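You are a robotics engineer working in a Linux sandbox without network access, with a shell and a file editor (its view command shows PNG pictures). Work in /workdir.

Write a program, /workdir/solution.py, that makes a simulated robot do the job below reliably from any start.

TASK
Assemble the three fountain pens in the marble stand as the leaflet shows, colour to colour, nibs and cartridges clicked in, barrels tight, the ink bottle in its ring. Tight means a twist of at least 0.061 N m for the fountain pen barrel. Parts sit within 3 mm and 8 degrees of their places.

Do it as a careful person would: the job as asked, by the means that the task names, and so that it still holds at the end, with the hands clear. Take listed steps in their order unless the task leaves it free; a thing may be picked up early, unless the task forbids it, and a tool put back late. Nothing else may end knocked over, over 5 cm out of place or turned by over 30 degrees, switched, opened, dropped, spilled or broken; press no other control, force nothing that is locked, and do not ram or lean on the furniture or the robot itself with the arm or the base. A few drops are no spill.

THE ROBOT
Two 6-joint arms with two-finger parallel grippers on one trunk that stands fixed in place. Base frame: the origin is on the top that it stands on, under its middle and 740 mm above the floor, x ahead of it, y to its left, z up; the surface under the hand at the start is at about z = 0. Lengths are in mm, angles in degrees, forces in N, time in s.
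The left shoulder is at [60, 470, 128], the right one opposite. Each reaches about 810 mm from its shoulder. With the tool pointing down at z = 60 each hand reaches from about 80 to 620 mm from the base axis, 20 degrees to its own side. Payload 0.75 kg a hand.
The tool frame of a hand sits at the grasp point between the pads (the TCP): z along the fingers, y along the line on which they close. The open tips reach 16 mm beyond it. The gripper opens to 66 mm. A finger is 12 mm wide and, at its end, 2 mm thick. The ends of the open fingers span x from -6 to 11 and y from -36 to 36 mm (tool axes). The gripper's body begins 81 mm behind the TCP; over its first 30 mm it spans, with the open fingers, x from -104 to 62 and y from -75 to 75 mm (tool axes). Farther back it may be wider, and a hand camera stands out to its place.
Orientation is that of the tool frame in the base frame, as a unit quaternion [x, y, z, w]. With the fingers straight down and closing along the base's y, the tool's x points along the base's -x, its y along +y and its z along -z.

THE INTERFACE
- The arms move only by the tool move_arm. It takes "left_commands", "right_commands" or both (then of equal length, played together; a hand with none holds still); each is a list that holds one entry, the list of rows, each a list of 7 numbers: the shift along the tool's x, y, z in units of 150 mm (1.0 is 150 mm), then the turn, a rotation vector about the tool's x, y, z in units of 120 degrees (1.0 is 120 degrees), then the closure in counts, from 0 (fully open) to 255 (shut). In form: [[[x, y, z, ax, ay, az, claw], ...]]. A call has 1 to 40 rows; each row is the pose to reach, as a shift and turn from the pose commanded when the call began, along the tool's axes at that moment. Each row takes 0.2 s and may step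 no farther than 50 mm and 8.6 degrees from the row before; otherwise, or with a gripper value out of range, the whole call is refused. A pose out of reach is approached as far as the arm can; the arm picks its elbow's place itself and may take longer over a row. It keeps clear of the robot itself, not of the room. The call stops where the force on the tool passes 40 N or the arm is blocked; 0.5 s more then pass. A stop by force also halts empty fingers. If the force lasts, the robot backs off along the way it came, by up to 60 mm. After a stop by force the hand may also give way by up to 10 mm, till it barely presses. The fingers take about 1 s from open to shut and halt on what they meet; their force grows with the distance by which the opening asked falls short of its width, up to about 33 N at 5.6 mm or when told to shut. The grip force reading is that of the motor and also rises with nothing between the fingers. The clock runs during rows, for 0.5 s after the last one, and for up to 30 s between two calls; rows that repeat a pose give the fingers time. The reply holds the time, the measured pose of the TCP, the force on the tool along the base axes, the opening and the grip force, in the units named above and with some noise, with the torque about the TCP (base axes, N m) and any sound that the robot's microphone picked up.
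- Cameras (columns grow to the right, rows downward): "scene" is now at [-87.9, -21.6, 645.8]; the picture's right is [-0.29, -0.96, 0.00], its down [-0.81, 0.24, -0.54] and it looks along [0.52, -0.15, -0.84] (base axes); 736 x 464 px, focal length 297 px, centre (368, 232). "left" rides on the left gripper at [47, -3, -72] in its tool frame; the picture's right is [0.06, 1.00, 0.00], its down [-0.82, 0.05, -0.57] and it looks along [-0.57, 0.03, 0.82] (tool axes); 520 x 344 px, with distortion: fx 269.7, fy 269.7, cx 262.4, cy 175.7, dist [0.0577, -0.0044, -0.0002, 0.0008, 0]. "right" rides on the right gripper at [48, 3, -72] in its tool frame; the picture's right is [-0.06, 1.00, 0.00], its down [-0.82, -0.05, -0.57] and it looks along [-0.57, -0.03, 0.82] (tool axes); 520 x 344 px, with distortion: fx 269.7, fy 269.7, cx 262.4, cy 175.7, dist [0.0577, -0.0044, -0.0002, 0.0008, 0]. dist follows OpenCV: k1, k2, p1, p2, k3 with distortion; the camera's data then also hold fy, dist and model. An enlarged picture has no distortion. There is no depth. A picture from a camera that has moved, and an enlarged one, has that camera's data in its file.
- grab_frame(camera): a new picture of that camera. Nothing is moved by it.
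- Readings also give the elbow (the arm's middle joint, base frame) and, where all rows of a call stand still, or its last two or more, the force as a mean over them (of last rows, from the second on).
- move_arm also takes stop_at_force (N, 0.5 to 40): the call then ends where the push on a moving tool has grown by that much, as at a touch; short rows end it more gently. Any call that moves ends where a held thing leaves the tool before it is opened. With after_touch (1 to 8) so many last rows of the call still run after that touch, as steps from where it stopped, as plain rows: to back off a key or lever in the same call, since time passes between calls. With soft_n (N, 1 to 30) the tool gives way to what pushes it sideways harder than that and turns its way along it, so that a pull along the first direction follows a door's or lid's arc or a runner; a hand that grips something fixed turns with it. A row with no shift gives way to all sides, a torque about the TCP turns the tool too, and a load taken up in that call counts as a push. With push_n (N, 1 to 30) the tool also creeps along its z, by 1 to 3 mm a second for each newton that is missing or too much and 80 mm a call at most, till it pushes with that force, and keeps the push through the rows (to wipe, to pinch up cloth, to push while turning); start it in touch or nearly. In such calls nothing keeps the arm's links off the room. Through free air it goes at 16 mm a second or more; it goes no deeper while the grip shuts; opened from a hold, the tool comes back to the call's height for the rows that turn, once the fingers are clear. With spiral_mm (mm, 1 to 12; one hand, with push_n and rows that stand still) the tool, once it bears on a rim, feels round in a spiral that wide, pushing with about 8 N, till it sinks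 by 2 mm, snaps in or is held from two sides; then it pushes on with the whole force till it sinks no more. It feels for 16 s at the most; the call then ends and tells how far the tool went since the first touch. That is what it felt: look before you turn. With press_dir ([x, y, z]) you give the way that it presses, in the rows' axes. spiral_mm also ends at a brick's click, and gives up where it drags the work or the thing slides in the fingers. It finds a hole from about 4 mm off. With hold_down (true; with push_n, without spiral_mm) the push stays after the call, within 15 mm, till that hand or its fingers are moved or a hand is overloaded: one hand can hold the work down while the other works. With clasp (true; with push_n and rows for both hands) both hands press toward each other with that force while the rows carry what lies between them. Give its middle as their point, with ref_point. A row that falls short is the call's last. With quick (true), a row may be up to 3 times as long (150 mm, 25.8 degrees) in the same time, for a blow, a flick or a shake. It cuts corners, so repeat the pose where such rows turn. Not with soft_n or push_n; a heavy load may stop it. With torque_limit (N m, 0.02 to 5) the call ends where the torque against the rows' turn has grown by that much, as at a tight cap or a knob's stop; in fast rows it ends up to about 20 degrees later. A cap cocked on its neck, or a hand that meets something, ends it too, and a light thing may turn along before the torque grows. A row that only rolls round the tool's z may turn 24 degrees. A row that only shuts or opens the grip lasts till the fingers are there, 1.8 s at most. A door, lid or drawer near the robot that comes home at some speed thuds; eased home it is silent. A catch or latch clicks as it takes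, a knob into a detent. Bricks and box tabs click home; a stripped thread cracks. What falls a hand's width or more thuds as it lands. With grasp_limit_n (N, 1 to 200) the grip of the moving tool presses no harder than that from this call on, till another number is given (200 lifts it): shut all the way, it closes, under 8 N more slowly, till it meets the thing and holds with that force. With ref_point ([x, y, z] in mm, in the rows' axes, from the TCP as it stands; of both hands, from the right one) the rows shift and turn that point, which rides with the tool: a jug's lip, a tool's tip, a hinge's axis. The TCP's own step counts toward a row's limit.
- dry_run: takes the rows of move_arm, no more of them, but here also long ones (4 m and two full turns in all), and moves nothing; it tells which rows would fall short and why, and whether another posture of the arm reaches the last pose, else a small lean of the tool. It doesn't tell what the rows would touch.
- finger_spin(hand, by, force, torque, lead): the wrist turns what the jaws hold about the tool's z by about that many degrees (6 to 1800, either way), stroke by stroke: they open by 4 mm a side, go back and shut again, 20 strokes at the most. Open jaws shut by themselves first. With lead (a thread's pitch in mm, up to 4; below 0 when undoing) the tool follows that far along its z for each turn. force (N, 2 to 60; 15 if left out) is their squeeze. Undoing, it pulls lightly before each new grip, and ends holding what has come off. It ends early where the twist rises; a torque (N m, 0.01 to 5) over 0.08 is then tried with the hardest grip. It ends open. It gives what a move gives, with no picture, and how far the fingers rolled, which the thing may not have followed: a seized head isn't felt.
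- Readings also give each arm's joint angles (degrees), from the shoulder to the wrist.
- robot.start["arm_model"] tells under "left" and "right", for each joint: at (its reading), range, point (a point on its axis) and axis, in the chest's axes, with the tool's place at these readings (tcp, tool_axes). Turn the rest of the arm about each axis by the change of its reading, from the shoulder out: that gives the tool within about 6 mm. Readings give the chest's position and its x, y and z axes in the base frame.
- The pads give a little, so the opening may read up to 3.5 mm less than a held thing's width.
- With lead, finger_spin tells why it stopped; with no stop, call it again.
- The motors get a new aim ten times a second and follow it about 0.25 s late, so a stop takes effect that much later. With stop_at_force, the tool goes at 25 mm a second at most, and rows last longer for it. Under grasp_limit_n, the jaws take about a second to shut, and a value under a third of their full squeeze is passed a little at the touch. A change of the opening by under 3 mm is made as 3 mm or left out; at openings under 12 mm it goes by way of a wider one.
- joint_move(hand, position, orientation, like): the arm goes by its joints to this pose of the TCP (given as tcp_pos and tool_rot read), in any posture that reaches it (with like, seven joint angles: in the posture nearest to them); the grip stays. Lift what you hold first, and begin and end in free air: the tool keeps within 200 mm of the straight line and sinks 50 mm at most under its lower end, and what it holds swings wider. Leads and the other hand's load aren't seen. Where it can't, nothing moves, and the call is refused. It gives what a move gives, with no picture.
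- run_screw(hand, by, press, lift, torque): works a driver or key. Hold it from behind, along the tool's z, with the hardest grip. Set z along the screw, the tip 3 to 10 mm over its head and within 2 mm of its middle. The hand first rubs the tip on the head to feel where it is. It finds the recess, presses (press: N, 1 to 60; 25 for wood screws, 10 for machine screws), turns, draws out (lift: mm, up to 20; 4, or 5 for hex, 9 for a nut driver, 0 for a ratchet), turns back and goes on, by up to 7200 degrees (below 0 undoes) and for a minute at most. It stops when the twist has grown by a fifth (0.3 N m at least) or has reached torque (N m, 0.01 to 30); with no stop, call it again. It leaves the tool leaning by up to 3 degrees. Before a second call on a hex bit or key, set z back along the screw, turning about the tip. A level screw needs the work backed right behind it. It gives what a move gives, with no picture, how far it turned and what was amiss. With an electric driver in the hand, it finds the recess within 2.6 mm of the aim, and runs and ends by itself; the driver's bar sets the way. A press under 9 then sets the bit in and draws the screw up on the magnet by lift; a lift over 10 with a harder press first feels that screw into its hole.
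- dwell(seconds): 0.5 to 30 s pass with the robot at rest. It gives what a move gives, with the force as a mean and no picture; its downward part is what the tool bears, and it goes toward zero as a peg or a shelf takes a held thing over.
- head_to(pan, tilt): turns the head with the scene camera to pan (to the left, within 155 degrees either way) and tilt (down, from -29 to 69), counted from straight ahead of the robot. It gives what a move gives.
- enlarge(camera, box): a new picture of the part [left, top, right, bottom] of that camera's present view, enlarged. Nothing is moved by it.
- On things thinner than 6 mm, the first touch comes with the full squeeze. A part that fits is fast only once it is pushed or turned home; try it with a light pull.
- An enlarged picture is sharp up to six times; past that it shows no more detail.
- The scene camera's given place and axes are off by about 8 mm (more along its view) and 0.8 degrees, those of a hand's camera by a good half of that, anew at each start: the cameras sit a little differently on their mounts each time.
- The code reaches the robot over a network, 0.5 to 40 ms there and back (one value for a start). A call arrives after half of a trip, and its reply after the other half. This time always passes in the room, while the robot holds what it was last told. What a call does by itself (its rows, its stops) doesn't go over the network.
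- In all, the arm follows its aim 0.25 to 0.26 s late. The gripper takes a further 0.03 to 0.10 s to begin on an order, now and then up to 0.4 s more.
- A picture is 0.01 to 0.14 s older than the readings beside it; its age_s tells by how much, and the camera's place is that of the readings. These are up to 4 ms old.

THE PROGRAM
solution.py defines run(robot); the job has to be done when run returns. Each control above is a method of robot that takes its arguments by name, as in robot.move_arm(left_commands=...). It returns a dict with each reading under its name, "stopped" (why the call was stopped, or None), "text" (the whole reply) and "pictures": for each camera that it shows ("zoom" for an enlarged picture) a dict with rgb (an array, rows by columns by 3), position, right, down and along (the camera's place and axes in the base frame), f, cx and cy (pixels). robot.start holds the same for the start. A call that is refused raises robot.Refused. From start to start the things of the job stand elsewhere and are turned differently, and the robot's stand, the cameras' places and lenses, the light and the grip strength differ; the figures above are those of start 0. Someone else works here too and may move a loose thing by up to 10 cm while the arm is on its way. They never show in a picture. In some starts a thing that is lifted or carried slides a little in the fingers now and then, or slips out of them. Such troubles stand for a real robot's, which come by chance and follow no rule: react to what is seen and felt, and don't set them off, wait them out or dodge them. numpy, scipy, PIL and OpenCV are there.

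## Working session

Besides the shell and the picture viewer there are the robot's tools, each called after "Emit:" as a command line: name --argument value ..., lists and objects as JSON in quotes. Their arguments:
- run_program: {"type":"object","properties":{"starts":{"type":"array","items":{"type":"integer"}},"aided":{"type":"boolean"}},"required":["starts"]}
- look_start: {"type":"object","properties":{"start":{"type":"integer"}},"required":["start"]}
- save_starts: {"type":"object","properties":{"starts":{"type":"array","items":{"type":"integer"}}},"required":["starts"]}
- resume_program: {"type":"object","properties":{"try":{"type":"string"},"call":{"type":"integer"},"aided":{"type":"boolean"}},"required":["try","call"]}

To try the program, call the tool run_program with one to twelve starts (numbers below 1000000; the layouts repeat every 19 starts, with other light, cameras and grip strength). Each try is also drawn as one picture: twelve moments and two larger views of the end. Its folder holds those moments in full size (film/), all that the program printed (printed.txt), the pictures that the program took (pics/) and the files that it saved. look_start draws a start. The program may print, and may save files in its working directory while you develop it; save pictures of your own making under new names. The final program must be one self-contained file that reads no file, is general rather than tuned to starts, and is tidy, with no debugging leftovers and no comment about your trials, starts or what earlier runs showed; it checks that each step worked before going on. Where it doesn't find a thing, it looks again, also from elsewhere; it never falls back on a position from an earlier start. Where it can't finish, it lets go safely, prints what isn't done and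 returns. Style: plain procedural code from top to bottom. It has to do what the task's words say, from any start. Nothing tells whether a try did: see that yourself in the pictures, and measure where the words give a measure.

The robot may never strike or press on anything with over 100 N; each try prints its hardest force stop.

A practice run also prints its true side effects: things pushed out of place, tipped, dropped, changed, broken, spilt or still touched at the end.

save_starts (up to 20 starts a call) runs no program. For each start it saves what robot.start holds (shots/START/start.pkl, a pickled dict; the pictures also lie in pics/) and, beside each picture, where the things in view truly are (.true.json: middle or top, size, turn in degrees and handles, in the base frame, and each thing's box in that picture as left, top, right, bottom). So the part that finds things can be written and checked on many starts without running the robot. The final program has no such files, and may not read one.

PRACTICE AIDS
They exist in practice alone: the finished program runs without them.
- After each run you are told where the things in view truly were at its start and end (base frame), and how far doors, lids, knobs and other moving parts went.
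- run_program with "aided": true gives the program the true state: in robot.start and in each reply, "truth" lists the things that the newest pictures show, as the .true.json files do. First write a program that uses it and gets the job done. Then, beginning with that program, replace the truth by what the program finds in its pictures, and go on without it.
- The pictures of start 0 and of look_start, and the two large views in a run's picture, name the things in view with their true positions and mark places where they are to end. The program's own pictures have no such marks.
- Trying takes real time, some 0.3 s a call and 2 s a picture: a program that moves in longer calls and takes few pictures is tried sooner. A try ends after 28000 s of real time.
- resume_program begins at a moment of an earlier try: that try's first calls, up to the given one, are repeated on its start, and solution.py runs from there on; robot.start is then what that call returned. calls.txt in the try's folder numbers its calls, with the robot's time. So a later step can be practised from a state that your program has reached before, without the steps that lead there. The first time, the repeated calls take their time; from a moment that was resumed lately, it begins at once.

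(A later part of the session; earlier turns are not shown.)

```bash
cd /workdir; cat src/a_geometry.py src/b_shapes.py src/c_fit.py
```

```text
"""Assembles three fountain pens in the marble stand and sets the ink bottle in its ring.

Things are found with the head camera and measured with the hand cameras, by fitting
the outline of a known shape to the edges in a picture. Lengths are in mm, angles in
degrees, and poses are 4 x 4 matrices. A part's origin is the middle of its lower end.
"""
from contextlib import suppress
from itertools import combinations, product

import cv2
import numpy as np
from numpy.linalg import inv, norm
from scipy.optimize import least_squares
from scipy.spatial.transform import Rotation


class Setback(Exception):
    """A step did not work and has to be tried again."""


# ---------------------------------------------------------------- poses

def shift(x=0.0, y=0.0, z=0.0):
    pose = np.eye(4)
    pose[:3, 3] = x, y, z
    return pose


def turn(x=0.0, y=0.0, z=0.0):
    pose = np.eye(4)
    pose[:3, :3] = cv2.Rodrigues(np.radians(np.array([x, y, z], float)))[0]
    return pose


def to_twist(pose):
    """A pose as six numbers: its shift and its rotation vector."""
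    return np.r_[pose[:3, 3], Rotation.from_matrix(pose[:3, :3]).as_rotvec(degrees=True)]


def from_twist(twist):
    return shift(*twist[:3]) @ turn(*twist[3:])


def apply(pose, points):
    return np.asarray(points, float) @ pose[:3, :3].T + pose[:3, 3]


def unit(vectors):
    return vectors / np.maximum(norm(vectors, axis=-1, keepdims=True), 1e-9)


def turn_between(a, b):
    """The shortest turn that takes direction a to direction b."""
    axis = np.cross(a, b)
    return turn(*unit(axis) * np.degrees(np.arctan2(norm(axis), np.dot(a, b))))


def lean_of(pose):
    return np.degrees(np.arccos(np.clip(pose[2, 2], -1, 1)))


def heading_of(vector):
    return np.degrees(np.arctan2(vector[1], vector[0]))


def upright(pose, height, pivot=0.0):
    """A pose set straight at a height, by a turn about a point on its axis."""
    return shift(*apply(pose, (0, 0, pivot))[:2], height) @ turn(z=heading_of(pose[:3, 0]))


def ramp(x, low, high):
    return np.clip((x - low) / (high - low), 0, 1)


# ---------------------------------------------------------------- shapes
# A shape has triangles, which hide what lies behind them, and short pieces of edge:
# point, direction, the two faces' normals, their materials, mark, length.
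# An edge with a mark shows even where it is not part of the silhouette.

RED, BLUE, YELLOW, BRASS, MARBLE, BLACK, WHITE, PLAIN = range(8)
COLOURS = {RED: 'red', BLUE: 'blue', YELLOW: 'yellow'}


def lathe(profile, sides=72, creases=(), ribs=False):
    """A turned or six-sided solid. Profile rows: radius, height, material up to the next row."""
    def ring(radius, height, count):
        angle = (np.arange(count + 1) + 0.5) * 2 * np.pi / count
        radius = radius / np.cos(np.pi / count) if count == 6 else radius
        return np.c_[radius * np.cos(angle), radius * np.sin(angle), np.full(count + 1, height)]

    def add(a, b, normal1, normal2, material1, material2, mark):
        length = norm(b[0] - a[0])
        pieces = max(1, round(length))
        rest = np.tile([material1, material2, mark, length / pieces], (sides, 1))
        for along in (np.arange(pieces) + 0.5) / pieces:
            edges.append(np.c_[a + (b - a) * along, (b - a) / length, normal1, normal2, rest])

    edges, triangles, before = [], [], None
    angle = (np.arange(sides) + 1.0) * 2 * np.pi / sides
    for i, ((r0, z0, material), (r1, z1, _)) in enumerate(zip(profile, profile[1:])):
        normal = unit(np.c_[(z1 - z0) * np.cos(angle), (z1 - z0) * np.sin(angle), np.full(sides, r0 - r1)])
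        low, high = ring(r0, z0, sides), ring(r1, z1, sides)
        if before and r0 > 0:
            add(low[:-1], low[1:], before[0], normal, before[1], material, before[1] != material or i in creases)
        if z1 != z0 and min(r0, r1) > 0:
            add(low[:-1], high[:-1], np.roll(normal, 1, 0), normal, material, material, ribs and z1 > z0)
        low, high = ring(r0, z0, min(sides, 18)), ring(r1, z1, min(sides, 18))
        triangles += [np.stack([low[:-1], low[1:], high[1:]], 1), np.stack([low[:-1], high[1:], high[:-1]], 1)]
        before = normal, material
    return {'edges': np.vstack(edges), 'triangles': np.vstack(triangles)}


def loft(low, high, material):
    """A solid between two rectangles, each given as x from, x to, y from, y to, z."""
    corners = np.array([p for a, b, c, d, z in (low, high) for p in ((a, c, z), (b, c, z), (b, d, z), (a, d, z))], float)
    faces = [(3, 2, 1, 0), (4, 5, 6, 7)] + [(i, (i + 1) % 4, (i + 1) % 4 + 4, i + 4) for i in range(4)]
    normals, edges = {}, []
    for face in faces:
        for i in range(4):
            normals[face[i - 1], face[i]] = unit(np.cross(corners[face[2]] - corners[face[0]], corners[face[3]] - corners[face[1]]))
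    for (i, j), normal in normals.items():
        if i < j:
            side = corners[j] - corners[i]
            pieces = max(1, round(norm(side)))
            edges += [[*(corners[i] + side * along), *unit(side), *normal, *normals[j, i], material, material, 0, norm(side) / pieces]
                      for along in (np.arange(pieces) + 0.5) / pieces]
    return {'edges': np.array(edges), 'triangles': corners[[t for a, b, c, d in faces for t in ((a, b, c), (a, c, d))]]}


def placed(shape, pose):
    edges = shape['edges'].copy()
    edges[:, :3] = apply(pose, edges[:, :3])
    for k in (3, 6, 9):
        edges[:, k:k + 3] = edges[:, k:k + 3] @ pose[:3, :3].T
    return {'edges': edges, 'triangles': apply(pose, shape['triangles'])}


def above(shape, height):
    return {**shape, 'edges': shape['edges'][shape['edges'][:, 2] >= height]}


def joined(shapes):
    return {key: np.vstack([shape[key] for shape in shapes]) for key in ('edges', 'triangles')}


SLAB_TOP = 24.05
SOCKETS = {RED: (-80.2, 5.87), BLUE: (-28.2, 5.87), YELLOW: (23.8, 5.87)}
RING = (81.9, 0.0)

# hold: where the fingers take a part, and width: how thick it is there. home and seat: the height of its lower end at
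# first and at last, and how deep it then sits in something. entry: how far above its seat it meets what takes it.
PARTS = {'cap': {'length': 58, 'middle': 29, 'radius': 9.5, 'hold': 43, 'width': 16.4, 'home': (0, 0), 'seat': (24, 24), 'entry': 24},
         'nib': {'length': 64, 'middle': 46, 'radius': 7.7, 'hold': 52, 'width': 15, 'home': (12, 42), 'seat': (40, 42), 'entry': 42},
         'cartridge': {'length': 38, 'middle': 19, 'radius': 3.6, 'hold': 31, 'width': 7.2, 'home': (18, 14), 'seat': (92, 12), 'entry': 12},
         'barrel': {'length': 77, 'middle': 39, 'radius': 7.7, 'hold': 54, 'width': 15.3, 'home': (18, 14), 'seat': (92, 0), 'entry': 38},
         'bottle': {'length': 53, 'middle': 30, 'radius': 22, 'hold': 46, 'width': 26.4, 'home': (0, 0), 'seat': (24, 8), 'entry': 8}}
CLICKING = ('nib', 'cartridge')


def stand_shape():
    top = SLAB_TOP
    socket = lathe([(13, top, MARBLE), (12.02, top, BRASS), (12.02, 48, BRASS), (10.44, 48, BRASS), (8.62, 46, BRASS), (8.62, top, BRASS)], 6, (2, 3))
    ring = lathe([(27, top, MARBLE), (25.82, top, BRASS), (25.82, 32.07, BRASS), (22.71, 32.07, BRASS), (22.71, top, MARBLE), (21.7, top, MARBLE)])
    pieces = [loft((-117.2, 117.2, -41.55, 41.55, 2.7), (-117.2, 117.2, -41.55, 41.55, top), MARBLE), placed(ring, shift(*RING))]
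    for colour, (x, y) in SOCKETS.items():
        dot = lathe([(8, top + 0.2, MARBLE), (6.95, top + 0.2, colour), (0, top + 0.2, colour)], 36)
        pieces += [placed(socket, shift(x, y)), placed(dot, shift(x, -26.17))]
    return joined(pieces)


def part_shape(kind, c):
    if kind == 'cap':
        return joined([lathe([(0, 0, c), (6.65, 0, c), (8.23, 1.4, c), (8.23, 58, c), (6.5, 58, c)], 6, (3,), True),
                       lathe([(7.3, 58, c), (6.95, 58, c), (5.93, 57, c), (5.93, 40, c)], creases=(1, 2))])
    if kind == 'nib':
        return lathe([(0, 19.8, BLACK), (4.36, 19.8, BLACK), (5.57, 42.2, c), (7.78, 42.2, c), (7.36, 52, c), (5.57, 52, BLACK),
                      (5.57, 62.7, BLACK), (4.85, 64, BLACK), (4.02, 63.2, c), (4.02, 52, c)], creases=(4, 7))
    if kind == 'cartridge':
        return lathe([(0, 0, c), (2.3, 0, c), (3.69, 3.2, c), (3.69, 30.95, WHITE), (3.69, 34.95, c), (3.69, 35.9, c), (3, 38, c), (0, 38, c)], creases=(6,))
    if kind == 'barrel':
        return lathe([(5.8, 0, c), (7.77, 0, BRASS), (7.77, 3, c), (7.69, 51, c), (6.7, 73, c), (4.9, 77, c), (0, 77, c)], creases=(5,))
    return lathe([(0, 0, PLAIN), (20.5, 0, PLAIN), (22, 1.5, PLAIN), (22.3, 9.6, WHITE), (22.3, 27.7, BLACK), (20.55, 31.5, BLACK), (18.6, 35, BLACK),
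                  (13.45, 39, BLACK), (13.45, 51.7, BLACK), (12.1, 53, BLACK), (0, 53, BLACK)])


def finger_section(z):
    """A finger's cut at a tool z: x from, x to, and from how far to how far behind its pad."""
    tip, root = np.array([-1.14, 8.63, -0.11, 2.22]), np.array([-17.48, 17.91, 4.51, 22.38])
    return tip + (root - tip) * (15.94 - z) / 45.94


def finger_shape(width):
    """Both fingers in the tool frame. Only their front part has edges to measure."""
    def finger(z):
        a, b, c, d = finger_section(z)
        return (a, b, width / 2 + c, width / 2 + d, z), (a, b, -width / 2 - d, -width / 2 - c, z)

    return above(joined([loft(root, tip, BLACK) for root, tip in zip(finger(-65), finger(15.94))]), -25)


def new_thing(kind, colour=None, **facts):
    """sunk is how deep a thing sits in something, on what it moves with, fast whether it is to stay there, grip its pose
    in the hand that holds it, and sought where it was looked for in vain."""
    thing = {'kind': kind, 'colour': colour, 'shape': None, 'length': 0, 'seat': (0, 0), 'pose': None, 'sunk': 0, 'on': None,
             'fast': False, 'grip': None, 'sought': [], 'fumbles': 0, 'turned': 0}
    if kind in PARTS:
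        thing.update(PARTS[kind], shape=part_shape(kind, colour), sunk=PARTS[kind]['home'][1])
    return {**thing, **facts}


def lies(part):
    return lean_of(part['pose']) > 30


def name_of(thing):
    return f"{COLOURS.get(thing['colour'], '')} {thing['kind']}".strip()


def put_thing(cell, thing, pose):
    """Gives a thing a new pose; what sits on it goes along."""
    for other in cell['things']:
        if other['on'] is thing:
            put_thing(cell, other, pose @ inv(thing['pose']) @ other['pose'])
    thing['pose'] = pose


def seen_at(cell, thing, pose):
    """Gives a thing the pose in which it was seen; a holder that it stands in has moved with it."""
    if thing['on'] and thing['on']['kind'] == 'holder':
        put_thing(cell, thing['on'], shift(*(pose - thing['pose'])[:3, 3]) @ thing['on']['pose'])
    put_thing(cell, thing, pose)


def target_of(cell, part):
    return cell['stand'] if part['kind'] in ('cap', 'bottle') else cell['pens'][part['colour']]


def seat_of(cell, part):
    """The pose in which a part is to end, but for its turn."""
    target = target_of(cell, part)
    place = SOCKETS.get(part['colour'], RING) if target is cell['stand'] else (0, 0)
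    return target['pose'] @ shift(*place, part['seat'][0] - target['seat'][0])


# ---------------------------------------------------------------- fitting shapes to pictures

NOTHING = np.zeros((0, 3, 3))
WOOD = np.array([0.24, 0.32, 4.8])
STAGES = ((3, False), (2, False), (1, False), (0.6, False), (0.3, True), (0.2, True))
SHARP_STAGES = ((1, True), (0.6, True), (0.4, True), (0.3, True), (0.2, True))


def tones(rgb):
    """Red over green, green over blue, and brightness, as logarithms."""
    log = np.log(cv2.GaussianBlur(rgb.astype(np.float32), (0, 0), 1.0) + 10)
    return np.dstack([log[..., 0] - log[..., 1], log[..., 1] - log[..., 2], log.mean(2)])


def colour_cast(shot):
    """How far a camera and the light shift the tones, told from the wooden top."""
    values = tones(shot['rgb']).reshape(-1, 3)
    wood = values[(np.abs(values - WOOD) < [0.15, 0.18, 0.6]).all(1)]
    return np.median(wood, axis=0) - WOOD if len(wood) > 1000 else np.zeros(3)


def prepare(shot, cast):
    """A picture, with a map for each material of how much every pixel looks like it."""
    rgb = shot['rgb'].astype(np.float32)
    a, b, light = np.moveaxis(tones(rgb) - cast, -1, 0)
    maps = [ramp(a - 0.7 * np.maximum(b, 0), 0.1, 0.55),
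            ramp(-b - 0.3 * a, -0.1, 0.3),
            ramp(b - np.maximum(a - 0.3, 0), 0.4, 0.95),
            ramp(b, 0.1, 0.5),
            ramp(np.hypot(a - 0.03, b - 0.03), 0.35, 0.1),
            ramp(np.hypot(a, b), 0.35, 0.15) * ramp(light, 4.6, 4.0),
            ramp(np.hypot(a - 0.05, b - 0.05), 0.4, 0.15) * ramp(light, 3.9, 4.4)]
    return {'f': shot['f'], 'centre': np.array([shot['cx'], shot['cy']]) - 0.5, 'pose': camera_of(shot),
            'rgb': cv2.GaussianBlur(rgb, (0, 0), 0.7), 'maps': np.stack(maps).astype(np.float32)}


def camera_of(shot):
    u, _, v = np.linalg.svd(np.array([shot['right'], shot['down'], shot['along']]).T)
    pose = shift(*shot['position'])
    pose[:3, :3] = u @ v
    return pose


def pixels(picture, points):
    return points[..., :2] / points[..., 2:] * picture['f'] + picture['centre']


def sample(image, where):
    where = where.astype(np.float32)
    return cv2.remap(image, where[..., 0], where[..., 1], cv2.INTER_LINEAR, borderMode=cv2.BORDER_REPLICATE)


def hidden(points, triangles):
    """Which points lie behind one of the triangles, seen from the origin."""
    a, b, c = triangles.transpose(1, 0, 2)
    volume = (np.cross(a, b) * c).sum(1)
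    a, b, c, volume = (v[volume < -1e-6] for v in (a, b, c, volume))
    u, v, w = points @ np.cross(a, b).T, points @ np.cross(b, c).T, points @ np.cross(c, a).T
    return ((u < 0) & (v < 0) & (w < 0) & ((u + v + w) * 0.994 < volume)).any(1)


def chosen(table, keep):
    return {key: column[keep] for key, column in table.items()}


def outline(shape, pose, blockers):
    """The edge points that a camera at the origin sees of a shape."""
    edges = shape['edges']
    ray = unit(inv(pose)[:3, 3] - edges[:, :3])
    facing1, facing2 = (ray * edges[:, 6:9]).sum(1), (ray * edges[:, 9:12]).sum(1)
    rim = (facing1 > 0) != (facing2 > 0)
    keep = rim | ((edges[:, 14] > 0) & (np.minimum(facing1, facing2) > 0.08))
    edges, ray, rim, first = edges[keep], ray[keep], rim[keep], facing1[keep] > 0
    outward = np.where(rim[:, None], edges[:, 6:9] + edges[:, 9:12], np.cross(edges[:, 6:9], edges[:, 3:6]))
    side = np.cross(ray, edges[:, 3:6])
    seen_length = norm(side, axis=1)
    side = unit(side * np.sign((side * outward).sum(1))[:, None]) @ pose[:3, :3].T
    points = apply(pose, edges[:, :3])
    triangles = np.vstack([apply(pose, shape['triangles']), blockers])
    visible = (points[:, 2] > 20) & (seen_length > 0.15) & ~hidden(points + 0.3 * side * rim[:, None], triangles)
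    return chosen({'point': edges[:, :3], 'normal': unit(side[:, :2]), 'weight': edges[:, 15] * seen_length, 'index': np.flatnonzero(keep),
                   'inner': np.where(first, edges[:, 12], edges[:, 13]).astype(int),
                   'outer': np.where(rim, -1, edges[:, 13]).astype(int)}, visible)


def in_picture(picture, marks, pose, by_material):
    where = pixels(picture, apply(pose, marks['point']))
    keep = ((where > 4) & (where < np.array(picture['rgb'].shape[1::-1]) - 5)).all(1)
    if by_material:
        keep &= (marks['inner'] != marks['outer']) & (marks['inner'] != PLAIN)
    return chosen({**marks, 'pixel': where}, keep)


def edge_strength(picture, marks, reach, fine):
    """How much of an edge there is along each mark's normal, in half pixels out to reach."""
    steps = np.arange(-2 * reach - 3, 2 * reach + 4) / 2
    where = marks['pixel'][:, None] + steps[None, :, None] * marks['normal'][:, None]
    if fine:
        tangent = (marks['normal'][:, ::-1] * [1, -1])[:, None]
        colour = sum(sample(picture['rgb'], where + k * tangent) for k in (-1.5, 0, 1.5)) / 3
        change = colour[:, 4:-2] - colour[:, 2:-4]
        level = np.median(colour.mean(2), axis=1, keepdims=True) + 30
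        return 6 * np.sqrt(0.3 * change.mean(2) ** 2 + 2 * change.var(2)) / level
    strength = np.zeros((len(where), 4 * reach + 1), np.float32)
    for material in range(PLAIN):
        sign = ((marks['inner'] == material) * 1.0 - (marks['outer'] == material)) / np.where(marks['outer'] >= 0, 2, 1)
        if sign.any():
            likeness = sample(picture['maps'][material], where[sign != 0])
            strength[sign != 0] += (likeness[:, :-6] - likeness[:, 6:]) * sign[sign != 0, None]
    return strength


def find_edges(picture, marks, reach, fine):
    """Adds to the marks where the nearest clear edge lies, and how clear it is."""
    strength = edge_strength(picture, marks, reach, fine)
    steps = np.arange(-2 * reach, 2 * reach + 1) / 2
    peak = np.zeros(strength.shape, bool)
    peak[:, 1:-1] = (strength[:, 1:-1] >= strength[:, :-2]) & (strength[:, 1:-1] > strength[:, 2:])
    score = np.where(peak, np.minimum(strength, 0.7) * np.exp(-0.7 * (steps / reach) ** 2), 0)
    rows, best = np.arange(len(score)), np.clip(score.argmax(1), 1, len(steps) - 2)
    a, b, c = (strength[rows, best + k] for k in (-1, 0, 1))
    offset = steps[best] + 0.5 * np.clip(0.5 * (a - c) / np.minimum(a - 2 * b + c, -1e-6), -0.5, 0.5)
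    return {**marks, 'aim': (marks['pixel'] * marks['normal']).sum(1) + offset, 'clear': ramp(score[rows, best], 0.07, 0.3)}


def misfit(picture, marks, pose):
    """The marks' distances from their edges, and how a twist of the pose changes them."""
    points = apply(pose, marks['point'])
    normal, depth = marks['normal'], points[:, 2:]
    slope = np.c_[normal, -(normal * points[:, :2] / depth).sum(1)] * picture['f'] / depth @ pose[:3, :3]
    return marks['aim'] - (pixels(picture, points) * normal).sum(1), np.c_[slope, np.radians(np.cross(marks['point'], slope))]


def colour_score(picture, marks, offsets, stride):
    """How well the marks' materials end at their edges, for each offset in the picture."""
    score = np.zeros(len(offsets))
    for material in set(marks['inner']) - {PLAIN}:
        some = chosen(marks, (marks['inner'] == material) & (marks['outer'] != material))
        if len(some['point']):
            where, across = some['pixel'][:, None] + offsets, max(2, stride) * some['normal'][:, None]
            score += some['weight'] @ (sample(picture['maps'][material], where - across) - sample(picture['maps'][material], where + across))
    return score / max(marks['weight'] @ ((marks['inner'] != PLAIN) & (marks['outer'] != marks['inner'])), 1)


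def edge_score(picture, marks, offsets, stride):
    """How well the marks lie along edges of any kind, for each offset in the picture."""
    log = np.log(picture['rgb'] + 30)
    log -= 0.6 * log.mean(2, keepdims=True)
    dx, dy = cv2.Sobel(log, -1, 1, 0), cv2.Sobel(log, -1, 0, 1)
    tensor = cv2.GaussianBlur(np.dstack([(dx * dx - dy * dy).sum(2), 2 * (dx * dy).sum(2)]), (0, 0), 0.6 * stride) * stride
    x, y = marks['normal'].T
    along = (sample(tensor, marks['pixel'][:, None] + offsets) * np.c_[x * x - y * y, 2 * x * y][:, None]).sum(2)
    return marks['weight'] @ (along / (np.abs(along) + 0.1)) / marks['weight'].sum()


def slide_onto(picture, shape, pose, blockers, reach, by_edges=False):
    """Slides a shape across the picture, by up to reach pixels, to where it fits best. Also gives how well."""
    marks = in_picture(picture, outline(shape, pose, blockers), pose, not by_edges)
    if len(marks['point']) < 10:
        return pose, 0.0
    stride = max(1.5, reach / 22)
    steps = np.arange(-reach, reach + 1, stride)
    offsets = np.stack(np.meshgrid(steps, steps), -1).reshape(-1, 2)
    marks = chosen(marks, slice(None, None, 1 + len(marks['point']) // 400))
    score = colour_score(picture, marks, offsets, stride)
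    if by_edges:
        score = 0.3 * score + edge_score(picture, marks, offsets, stride)
    middle = apply(pose, marks['point'].mean(0))
    middle = middle / middle[2]
    best = (score * (1 - 0.15 * (norm(offsets, axis=1) / reach) ** 2)).argmax()
    return turn_between(middle, middle + np.r_[offsets[best] / picture['f'], 0]) @ pose, score[best]


def colours_agree(picture, shape, pose, blockers):
    """Whether a shape's coloured faces show their own colour more than one of the others."""
    marks = in_picture(picture, outline(shape, pose, blockers), pose, False)
    marks = chosen(marks, marks['inner'] <= YELLOW)
    if len(set(marks['inner'])) != 1:
        return True
    inside = (marks['pixel'] - 0.8 * picture['f'] / norm(pose[:3, 3]) * marks['normal'])[None]
    return np.argmax([sample(picture['maps'][colour], inside).mean() for colour in COLOURS]) == marks['inner'][0]


def fit(views, expected, spread, start, stages=STAGES):
    """Fits one pose, in the camera's frame, to views of (picture, shape, blockers).

    spread is the covariance of the twist from the expected pose. Returns the pose, its
    covariance, and the share and length of the outline that lies on edges.
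    """
    pose, prior = start, inv(spread)
    information, on_edge, length = prior, 0.0, 0.0
    for reach_mm, fine in stages:
        found = []
        for picture, shape, blockers in views:
            marks = in_picture(picture, outline(shape, pose, blockers), pose, not fine)
            if len(marks['point']):
                depth = np.median(apply(pose, marks['point'])[:, 2])
                reach = max(2 if fine else 3, round(reach_mm * picture['f'] / depth))
                found.append((picture, find_edges(picture, marks, reach, fine), reach))
        for tolerance in (0.6, 0.4, 0.3, 0.25):
            information, pull, on_edge, length = prior.copy(), -prior @ to_twist(inv(expected) @ pose), 0.0, 0.0
            for picture, marks, reach in found:
                miss, slope = misfit(picture, marks, pose)
                scale = max(0.5, reach * tolerance)
                weight = 0.25 * marks['clear'] * marks['weight'] / (scale + miss ** 2 / scale) ** 2
                information += slope.T @ (slope * weight[:, None])
                pull += slope.T @ (weight * miss)
                on_edge += marks['weight'] @ ((np.abs(miss) < max(1.0, 0.35 * reach)) & (marks['clear'] > 0.3))
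                length += marks['weight'].sum()
            pose = pose @ from_twist(np.linalg.solve(information, pull))
    return {'pose': pose, 'spread': inv(information), 'match': on_edge / max(length, 1e-6), 'length': length}
```

```bash
cd /workdir; cat src/d_arm.py src/e_look.py src/f_plan.py
```

```text
# ---------------------------------------------------------------- the arms
# The readings come from the motors. An arm's 'error' holds what truly has to be added
# to its six joints and to its shoulder's place.

UPPER_ARM, UPPER_ARM_BEND, FOREARM, HAND = 305.85, 11.227, 300.0, 199.7
JOINT_RANGE = np.array([[-165, -95, 12, -160, 14, -168], [165, 66, 170, 160, 121, 168]])
STIFFNESS = np.array([43, 265, 227, 10, 37, 10.4])  # N m per radian


def new_arm(name, start):
    side = 1 if name == 'left' else -1
    arm = {'name': name, 'side': side, 'shoulder': np.array([60.0, 470.0 * side, 128.0]), 'claw': 0, 'load': None,
           'error': np.zeros(9), 'ready': False, 'tried': []}
    arm['aim'] = read_pose(start, arm)
    arm['mount'] = arm['stated_mount'] = inv(arm['aim']) @ camera_of(start['pictures'][name])
    return arm


def links(arm, q):
    """Elbow, wrist and tool pose at these joint angles."""
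    base = shift(*arm['shoulder']) @ turn(z=q[0])
    elbow = base @ turn(y=q[1] + UPPER_ARM_BEND) @ shift(z=UPPER_ARM)
    wrist = elbow @ turn(y=q[2] - UPPER_ARM_BEND) @ shift(z=FOREARM)
    return elbow[:3, 3], wrist[:3, 3], wrist @ turn(z=q[3]) @ turn(y=q[4]) @ turn(z=q[5]) @ shift(z=HAND)


def joints(arm, pose):
    """Joint angles for a tool pose; beyond reach, those of the stretched arm."""
    x, y, z = pose[:3, 3] - HAND * pose[:3, 2] - arm['shoulder']
    span = np.sqrt(x * x + y * y + z * z)
    heading, slope = np.degrees(np.arctan2([y, np.hypot(x, y)], [x, z]))
    excess = UPPER_ARM ** 2 - FOREARM ** 2
    raised, lowered = np.degrees(np.arccos(np.clip([(span ** 2 + excess) / (2 * UPPER_ARM * span), (span ** 2 - excess) / (2 * FOREARM * span)], -1, 1)))
    m = (turn(z=heading) @ turn(y=slope + lowered))[:3, :3].T @ pose[:3, :3]
    wrist = np.degrees([np.arctan2(m[1, 2], m[0, 2]), np.arccos(np.clip(m[2, 2], -1, 1)), np.arctan2(m[2, 1], -m[2, 0])])
    return np.r_[heading, slope - raised - UPPER_ARM_BEND, raised + lowered + UPPER_ARM_BEND, wrist]


def true_pose(arm, q, error):
    return shift(*error[6:]) @ links(arm, q + error[:6])[2]


def joints_for(arm, pose):
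    """The joint readings at which the tool truly has a pose."""
    return joints(arm, shift(*-arm['error'][6:]) @ pose) - arm['error'][:6]


def reserve(arm, pose):
    """How many degrees a pose leaves to the nearest joint limit; below zero it is out of reach."""
    q = joints_for(arm, pose)
    return min((q - JOINT_RANGE[0]).min(), (JOINT_RANGE[1] - q).min(), q[2] - UPPER_ARM_BEND - 14)


def read_pose(readings, arm):
    pose = shift(*readings[arm['name'] + '_tcp_pos'])
    pose[:3, :3] = Rotation.from_quat(readings[arm['name'] + '_tool_rot']).as_matrix()
    return pose


def present_joints(cell, arm):
    return joints(arm, read_pose(cell['now'], arm))


def tool_pose(cell, arm):
    return true_pose(arm, present_joints(cell, arm), arm['error'])


def opening(cell, arm):
    return cell['now'][arm['name'] + '_width']


def holds(cell, arm):
    return opening(cell, arm) > 0.45 * arm['load']['width']


def command(cell, control, **arguments):
    """Works a control and keeps its readings. A snap means that the part in the hand has clicked in."""
    cell['now'] = getattr(cell['robot'], control)(**arguments)
    if any(line.startswith('heard') and 'snap' in line for line in cell['now']['text'].splitlines()):
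        for arm in cell['arms']:
            if arm['load'] and arm['load']['kind'] in CLICKING:
                arm['load']['fast'] = True
    return cell['now']


def play(cell, arm, aims, **options):
    """Sends the tool through these commanded poses."""
    while aims:
        rows = [to_twist(inv(arm['aim']) @ aim) / [150, 150, 150, 120, 120, 120] for aim in aims[:40]]
        count = next((k for k, row in enumerate(rows) if norm(row[3:]) > 1.4), len(rows))
        reply = command(cell, 'move_arm', **{arm['name'] + '_commands': [[[*map(float, row), arm['claw']] for row in rows[:count]]]}, **options)
        if reply['stopped'] or 'out of reach' in reply['text']:
            arm['aim'] = resting_aim(cell, arm)
            raise Setback(f"the {arm['name']} arm stopped: {reply['stopped'] or 'out of reach'}")
        arm['aim'], aims = aims[count - 1], aims[count:]
        if arm['load'] and not holds(cell, arm):
            raise Setback('it left the fingers')


def straight(start, end, stride):
    way = to_twist(inv(start) @ end)
    count = int(max(norm(way[:3]) / stride, norm(way[3:]) / 6)) + 1
    return [start @ from_twist(way * k / count) for k in range(1, count + 1)]


def friction_band(arm, q):
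    """The least and the greatest lead of the command over each joint that leave it at rest."""
    _, wrist, tool = links(arm, q)
    reach = norm(((wrist + tool[:3, 3]) / 2 - arm['shoulder'])[:2])
    return np.array([[-0.08, 0.35 - 0.0045 * reach, -0.75, -0.1, -0.15, -0.1], [0.08, 0.38 - 0.0016 * reach, -0.2, 0.1, 0.1, 0.15]])


def follow(cell, arm, path, settle=0):
    """Takes the tool through true poses, leading each joint by what its friction and load hold back, and waits so many rows."""
    q = present_joints(cell, arm)
    lead, aims = joints(arm, arm['aim']) - q, [arm['aim']]
    for k, pose in enumerate(path):
        goal = joints_for(arm, pose)
        low, high = friction_band(arm, goal)
        edge = np.where(goal > q, high, low)
        short = (edge - lead) * (goal - q) > 0
        lead = lead + (edge - lead) * np.where(short, ramp(np.abs(goal - q), 0.02, 0.12), 0.4)
        for aim in [q + lead] * (k == 0 and len(path) > 1) + [goal + lead]:
            aims += straight(aims[-1], links(arm, aim)[2], 45)
        q = goal
    play(cell, arm, aims[1:] + aims[-1:] * settle)


def move(cell, arm, pose, stride=10):
    follow(cell, arm, straight(tool_pose(cell, arm), pose, stride))


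def resting_aim(cell, arm):
    """The commanded pose that leaves the arm where it is."""
    q = present_joints(cell, arm)
    return links(arm, q + friction_band(arm, q).mean(0))[2]


def relax(cell, arm):
    """Takes off whatever the arm presses or pulls with."""
    play(cell, arm, straight(arm['aim'], resting_aim(cell, arm), 10))


def press(cell, arm, pose, point, force):
    """Holds the tool at a true pose while one of its points pushes with a force, given in N along the base axes."""
    q = joints_for(arm, pose)
    levers = np.array([apply(links(arm, q + e)[2], point) - apply(links(arm, q - e)[2], point) for e in np.eye(6)]) / np.radians(2000)
    give = np.degrees(levers @ force / STIFFNESS)
    low, high = friction_band(arm, q)
    lead = give + low + (high - low) * ramp(give, -0.1, 0.1)
    play(cell, arm, straight(arm['aim'], links(arm, q + lead)[2], 3))


def lack(cell, arm, pose, point=(0, 0, 0)):
    """How far a point of the tool still is from where a tool pose would have it, along the base axes."""
    return apply(pose, point) - apply(tool_pose(cell, arm), point)


def creep(cell, arm, end, way, point=(0, 0, 0)):
    """Goes straight to a pose in small steps, from a way (a vector) short of it, and aims off by what a point of the tool
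    has missed so far. Ends early where the tool is held up. Gives the distance that is left."""
    trim, along = np.zeros(3), unit(way)
    for share in np.linspace(1, 0, int(norm(way) / 3.2) + 2)[1:]:
        pose = shift(*-share * way) @ end
        move(cell, arm, shift(*trim) @ pose, 2)
        miss = lack(cell, arm, pose, point)
        trim = np.clip(trim + 0.5 * miss, -3, 3)
        if miss @ along > 5.5:
            break
    return lack(cell, arm, end, point) @ along


def set_jaws(cell, arm, width, **options):
    arm['claw'] = int(np.clip(255 * (1 - width / 66), 0, 255))
    play(cell, arm, [arm['aim']], **options)
    return opening(cell, arm)


def jump(cell, arm, aim):
    """Goes to a commanded pose by the joints, which also makes the commanded pose known again."""
    like = np.insert(joints(arm, aim) * [-arm['side'], 1, 1, -arm['side'], 1, -arm['side']], 2, 0)
    with suppress(cell['robot'].Refused):
        command(cell, 'joint_move', hand=arm['name'], position=aim[:3, 3].tolist(),
                orientation=Rotation.from_matrix(aim[:3, :3]).as_quat().tolist(), like=like.tolist())
        arm['aim'] = aim


# ---------------------------------------------------------------- looking with the hands

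HAND_F, HAND_CENTRE, HAND_SIZE = 272.0, np.array([262.4, 175.7]), np.array([520.0, 344.0])


def zoom_on(cell, camera, low, high, size):
    """An enlarged picture that holds the box from low to high, at most six times enlarged."""
    part = size * np.clip(((high - low) / size).max(), 1 / 6, 1)
    corner = np.clip((low + high - part) / 2, 0, size - part)
    return prepare(cell['robot'].enlarge(camera=camera, box=[*map(float, corner), *map(float, corner + part)])['pictures']['zoom'], cell['cast'][camera])


def hand_picture(cell, arm, points, margin):
    """A picture of these points in the camera's frame, with a margin in mm around them."""
    depth = np.maximum(points[:, 2:], 30)
    where, margin = points[:, :2] / depth * HAND_F + HAND_CENTRE, margin / depth * HAND_F
    low, high = np.clip((where - margin).min(0), 0, HAND_SIZE), np.clip((where + margin).max(0), 0, HAND_SIZE)
    return zoom_on(cell, arm['name'], low, high, HAND_SIZE)


def find_mount(cell, arm):
    """Finds where the camera sits on the hand from how the fingers look at several openings."""
    views = []
    for width in (66, 40, 18):
        shape = finger_shape(set_jaws(cell, arm, width))
        for points in (shape['edges'][:, :3], shape['edges'][shape['edges'][:, 2] > 0, :3]):
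            views.append((hand_picture(cell, arm, apply(inv(arm['mount']), points), 8), shape, NOTHING))
    expected = inv(arm['stated_mount'])
    lever = twist_map(arm['stated_mount'])
    spread = lever @ np.diag(np.array([4, 4, 10, 0.5, 0.5, 0.5]) ** 2) @ lever.T
    result = fit(views, expected, spread, expected, ((8, False), (6, False), (4, False)) + STAGES)
    arm['mount'] = inv(result['pose'])


def twist_map(pose):
    """Takes a small twist in a pose's own frame to the frame that the pose is given in."""
    rotation = pose[:3, :3]
    return np.block([[rotation, np.radians(np.cross(pose[:3, 3], rotation.T).T)], [np.zeros((3, 3)), rotation]])


def in_the_way(cell, arm, tool, but):
    """Triangles, in the camera's frame, of the fingers and of the things near its view."""
    found = [apply(inv(arm['mount']), finger_shape(opening(cell, arm) - 1.5)['triangles'])]
    for thing in cell['things']:
        if thing is not but and thing['shape'] and thing['pose'] is not None:
            pose = inv(arm['mount']) @ (thing['grip'] if thing is arm['load'] else inv(tool) @ thing['pose'])
            if pose[2, 3] > 20 and norm(pose[:3, 3]) < 400:
                found.append(apply(pose, thing['shape']['triangles']))
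    return np.vstack(found)


def best_fit(picture, shape, expected, spread, blockers, reach, size):
    """The best of the fits from several starts, and from further ones while none fits well."""
    by_colour = tuple((mm, False) for mm in (8, 5) if mm < size / 20) + STAGES
    turns = [turn(z=yaw) for yaw in ((-22, -7, 8, 23) if spread[5, 5] > 15 ** 2 else (0,))]
    further = [from_twist(sign * column) for column in np.linalg.cholesky(spread).T[2:] for sign in (-1.3, 1.3)] * int(size < 150)
    best = {'match': -1}
    for k, (offset, by_edges) in enumerate(list(product(turns, (False, True))) + list(product(further, [True]))):
        if k < 2 * len(turns) or best['match'] < 0.72:
            start = slide_onto(picture, shape, expected @ offset, blockers, reach, by_edges)[0]
            result = fit([(picture, shape, blockers)], expected, spread, start, SHARP_STAGES if by_edges else by_colour)
            best = max(best, result, key=lambda entry: entry['match'])
    return best


def measure(cell, arm, shape, expected, spread, blockers):
    """Fits a shape in the hand camera's frame, enlarging further while that helps."""
    points = outline(shape, expected, NOTHING)['point']
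    if len(points) < 10:
        return {'match': 0}
    lever = twist_map(inv(shift(*points.mean(0))))[:3]
    doubt = 2.5 * np.sqrt(np.linalg.eigvalsh(lever @ spread @ lever.T)[-1]) + 1
    picture = hand_picture(cell, arm, apply(expected, points), doubt)
    size, depth = np.ptp(points, axis=0).max(), max(apply(expected, points.mean(0))[2], 30)
    result = best_fit(picture, shape, expected, spread, blockers, doubt * picture['f'] / depth, size)
    if doubt > 0.3 * size and picture['f'] < 4 * HAND_F:
        closer = hand_picture(cell, arm, apply(result['pose'], points), 4)
        starts = result['pose'], slide_onto(closer, shape, result['pose'], blockers, 3 * closer['f'] / depth, True)[0]
        sharper = max((fit([(closer, shape, blockers)], expected, spread, start, SHARP_STAGES) for start in starts), key=lambda entry: entry['match'])
        if sharper['match'] > result['match'] - 0.2:
            picture, result = closer, sharper
    if not colours_agree(picture, shape, result['pose'], blockers):
        return {'match': 0}
    return {**result, 'joints': joints(arm, picture['pose'] @ inv(arm['stated_mount']))}


def support(result):
    """The length of outline that speaks for a fit, less the length that speaks against it."""
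    return (2 * result['match'] - 1) * result['length']


def look(cell, arm, thing, doubt, guesses=()):
    """Measures a thing that is not in the hand. doubt is how far it may be off, along and about its own axes."""
    tool = tool_pose(cell, arm)
    shape, spread, blockers = above(thing['shape'], thing['sunk']), np.diag(np.square(doubt)), in_the_way(cell, arm, tool, thing)
    results = [measure(cell, arm, shape, inv(tool @ arm['mount']) @ pose, spread, blockers) for pose in (thing['pose'], *guesses)]
    result = max((result for result in results if result['match'] >= 0.45), key=support, default=None)
    if result is None:
        cell['missing'] = thing
        thing['sought'].append(thing['pose'])
        raise Setback(f'the {name_of(thing)} is not where it was')
    seen_at(cell, thing, true_pose(arm, result['joints'], arm['error']) @ arm['mount'] @ result['pose'])
    return result


def look_at_load(cell, arm):
    """Measures how the held part sits in the fingers, and searches farther where it has slid or swung."""
    part, best = arm['load'], {'match': 0}
    blockers = apply(inv(arm['mount']), finger_shape(opening(cell, arm) - 1.5)['triangles'])
    lever, before = twist_map(inv(shift(z=-10) @ part['grip'])), part['grip']
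    near, far = (2, 0.5, 2, 1.5, 4, 2), (5, 0.5, 7, 1.5, 10, 3)
    for good, doubt, swing in [(1, near, 0), (0.78, far, 0)] + [(0.6, far, swing) for swing in (20, -20, 40, -40, 60, -60)]:
        if best['match'] < good:
            expected = inv(arm['mount']) @ shift(z=10) @ turn(y=swing) @ shift(z=-10) @ before
            result = measure(cell, arm, part['shape'], expected, lever @ np.diag(np.square(doubt)) @ lever.T, blockers)
            best = max(best, result, key=lambda entry: entry['match'])
    if best['match'] < 0.45:
        raise Setback('it does not sit in the fingers as it did')
    part['grip'] = arm['mount'] @ best['pose']
    if lean_of(inv(before) @ part['grip']) > 10:
        raise Setback('it has swung in the fingers')


# ---------------------------------------------------------------- room to move
# A solid is a box or a rod: the inverse of its middle's pose, its half sizes, and whether it is round.

def box(pose, low, high):
    low, high = np.array(low, float), np.array(high, float)
    return inv(pose @ shift(*(low + high) / 2)), (high - low) / 2, False


def rod(pose, radius, low, high):
    return inv(pose @ shift(z=(low + high) / 2)), np.array([radius, (high - low) / 2]), True


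# The table, the wall at its right end, the head's mast and the arms' bases.
FURNITURE = [box(np.eye(4), (-900, -1500, -100), (1500, 1500, 0)), box(np.eye(4), (-900, -1500, 0), (1500, -605, 1000)),
             rod(np.eye(4), 50, 0, 30), rod(turn(y=-19), 52, 0, 650),
             rod(shift(60, 470), 120, 0, 25), rod(shift(60, -470), 120, 0, 25), rod(shift(60, 470), 85, 0, 150), rod(shift(60, -470), 85, 0, 150)]


def solids_of(thing):
    pose, kind = thing['pose'], thing['kind']
    if kind == 'stand':
        sockets = [rod(pose @ shift(*place), 13.5, 0, 48) for place in SOCKETS.values()]
        return [box(pose, (-118, -42, 0), (118, 42, SLAB_TOP)), rod(pose @ shift(*RING), 26, 0, 32), *sockets]
    if kind == 'leaflet':
        return [box(pose @ turn(y=24), (-12, -218, 0), (120, 218, 302))]
    if kind == 'holder':
        return [box(pose, (-50, -72, 0), (51, 72, 32)), box(pose, (-50, -72, 0), (-8, 72, thing['length']))]
    return [rod(pose, thing['radius'], 0, thing['length'])]


def obstacles(cell, *but):
    things = [thing for thing in cell['things'] if thing['pose'] is not None and thing['grip'] is None and not any(thing is other for other in but)]
    unseen = [box(np.eye(4), (430, -900, 0), (900, 900, 270)), box(np.eye(4), (0, -900, 0), (900, 900, 100))]
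    return FURNITURE + unseen * (not things) + [solid for thing in things for solid in solids_of(thing)]


def gaps(points, solids):
    """Each point's distance from the nearest solid."""
    least = np.full(points.shape[:-1], np.inf)
    for to_local, half, is_round in solids:
        local = np.abs(apply(to_local, points))
        beyond = (np.stack([np.hypot(local[..., 0], local[..., 1]), local[..., 2]], -1) if is_round else local) - half
        least = np.minimum(least, norm(np.maximum(beyond, 0), axis=-1) + np.minimum(beyond.max(-1), 0))
    return least


def hand_balls(width, load=None):
    """Balls (x, y, z, radius) that cover the hand and its load."""
    balls = [(x, y, z, 6) for x in np.linspace(-104, 62, 13) for y in np.linspace(-75, 75, 12) for z in (-81, -111)
             if z == -81 or x in (-104, 62) or abs(y) == 75]
    balls += [(47, 0, -76, 22), (0, 0, -140, 60), (0, 0, -200, 50)]
    for z in (16, 10, 3, -5, -14, -24, -36, -50, -65):
        a, b, c, d = finger_section(z)
        balls += [(x, side * (width / 2 + y), z, 0) for x in (a, (a + b) / 2, b) for y in (c, d) for side in (-1, 1)]
    if load:
        radius = load['radius']
        balls += [(*apply(load['grip'], (0, 0, z)), radius) for z in np.linspace(radius, load['length'] - radius, 6)]
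    return np.array(balls)


def clearance(arm, poses, balls, solids):
    """The gap that each ball, the forearm and the back of the upper arm leave at each pose."""
    points = []
    for pose in poses:
        q = joints_for(arm, pose)
        elbow, wrist, _ = links(arm, q)
        back = apply(shift(*arm['shoulder']) @ turn(z=q[0]) @ turn(y=q[1]), [(-22, -52, 315), (-22, 52, 315)])
        points.append(np.vstack([apply(pose, balls[:, :3]), np.linspace(wrist, elbow, 7)[1:5], back]))
    return gaps(np.array(points), solids) - np.r_[balls[:, 3], [45] * 4, 0, 0]


def burden(arm, poses, balls, solids):
    """How awkward poses are, by how near they come to the joints' limits, to things, and to poses that were tried in vain.
    The fingertips need the least room."""
    room = min(reserve(arm, pose) for pose in poses)
    if room < 2:
        return np.inf
    gap = (clearance(arm, poses, balls, solids) * np.r_[1 + 5 * ramp(balls[:, 2], -40, 16), [1] * 6]).min()
    again = sum(np.exp(-norm(to_twist(inv(tried) @ poses[0]) / [150, 150, 150, 40, 40, 40]) ** 2) for tried in arm['tried'])
    return 3 * ramp(room, 22, 2) ** 2 + 6 * ramp(gap, 25, 2) ** 2 + 2 * again if gap > 2 else np.inf


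def is_hidden(points, eye, solids):
    """Whether most of the points lie in or behind solids, seen from an eye."""
    return (gaps(points[:, None] + unit(eye - points)[:, None] * np.arange(0, 400, 4)[:, None], solids).min(1) < 0).mean() > 0.5


def joint_path(arm, corners):
    path = []
    for a, b in zip(corners, corners[1:]):
        count = int((np.abs(b - a) / [3.5, 3, 3.5, 5, 5, 5.5]).max()) + 1
        path += [true_pose(arm, a + (b - a) * k / count, arm['error']) for k in range(1, count + 1)]
    return path


def routes(arm, start, goal):
    """Paths from one pose to another: raised more and more at either end, and at last with the arm drawn in between them."""
    for drawn_in, (up, down) in product((False, True), sorted(product((0, 35, 70, 140, 210), repeat=2), key=sum)):
        out = [joints_for(arm, shift(z=z) @ start) for z in range(0, up + 1, 35)]
        back = [joints_for(arm, shift(z=z) @ goal) for z in range(down, -1, -35)]
        between = [np.array([q[0], -25, 95, 0, 100, q[5]]) for q in (out[-1], back[0])] * drawn_in
        yield joint_path(arm, np.clip(out + between + back, JOINT_RANGE[0] + [0, 0, 12, 0, 0, 0], JOINT_RANGE[1]))


def travel(cell, arm, goal):
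    """Takes the tool to a pose by the first route that keeps well clear of everything, or else by the clearest."""
    start = tool_pose(cell, arm)
    balls, solids = hand_balls(opening(cell, arm), arm['load']), obstacles(cell)
    ends = clearance(arm, [start, goal], balls, solids).min(1)
    best = -np.inf, None
    for path in routes(arm, start, goal):
        gap, places = clearance(arm, path, balls, solids).min(1), np.array(path)[:, :3, 3]
        ways = [places - pose[:3, 3] for pose in (start, goal)]
        wanted_gap = np.min([end + 0.25 * norm(way, axis=1) for end, way in zip(ends, ways)], axis=0).clip(max=35)
        wanted_height = np.min([pose[2, 3] + 0.3 * norm(way[:, :2], axis=1) for pose, way in zip((start, goal), ways)], axis=0).clip(max=170)
        spare = min((gap - wanted_gap).min() + 4, 0.2 * (places[:, 2] - wanted_height).min() + 3)
        if gap.min() > min(*ends, 4) - 2 and spare > best[0] + 1:
            best = spare, path
        if best[0] > 0:
            break
    if best[1] is None:
        raise Setback(f"the {arm['name']} arm has no clear way")
    follow(cell, arm, best[1], settle=2)


def pointing_down(place, yaw, tilt=0):
    return shift(*place) @ turn(z=yaw) @ turn(y=180 + tilt)


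def park(cell, arm):
    """Takes the hand up and back to beside its own base."""
    home = pointing_down((230, 470 * arm['side'], 330), 0)
    if norm(tool_pose(cell, arm)[:3, 3] - home[:3, 3]) > 50:
        travel(cell, arm, home)
        jump(cell, arm, links(arm, joints_for(arm, home))[2])
```

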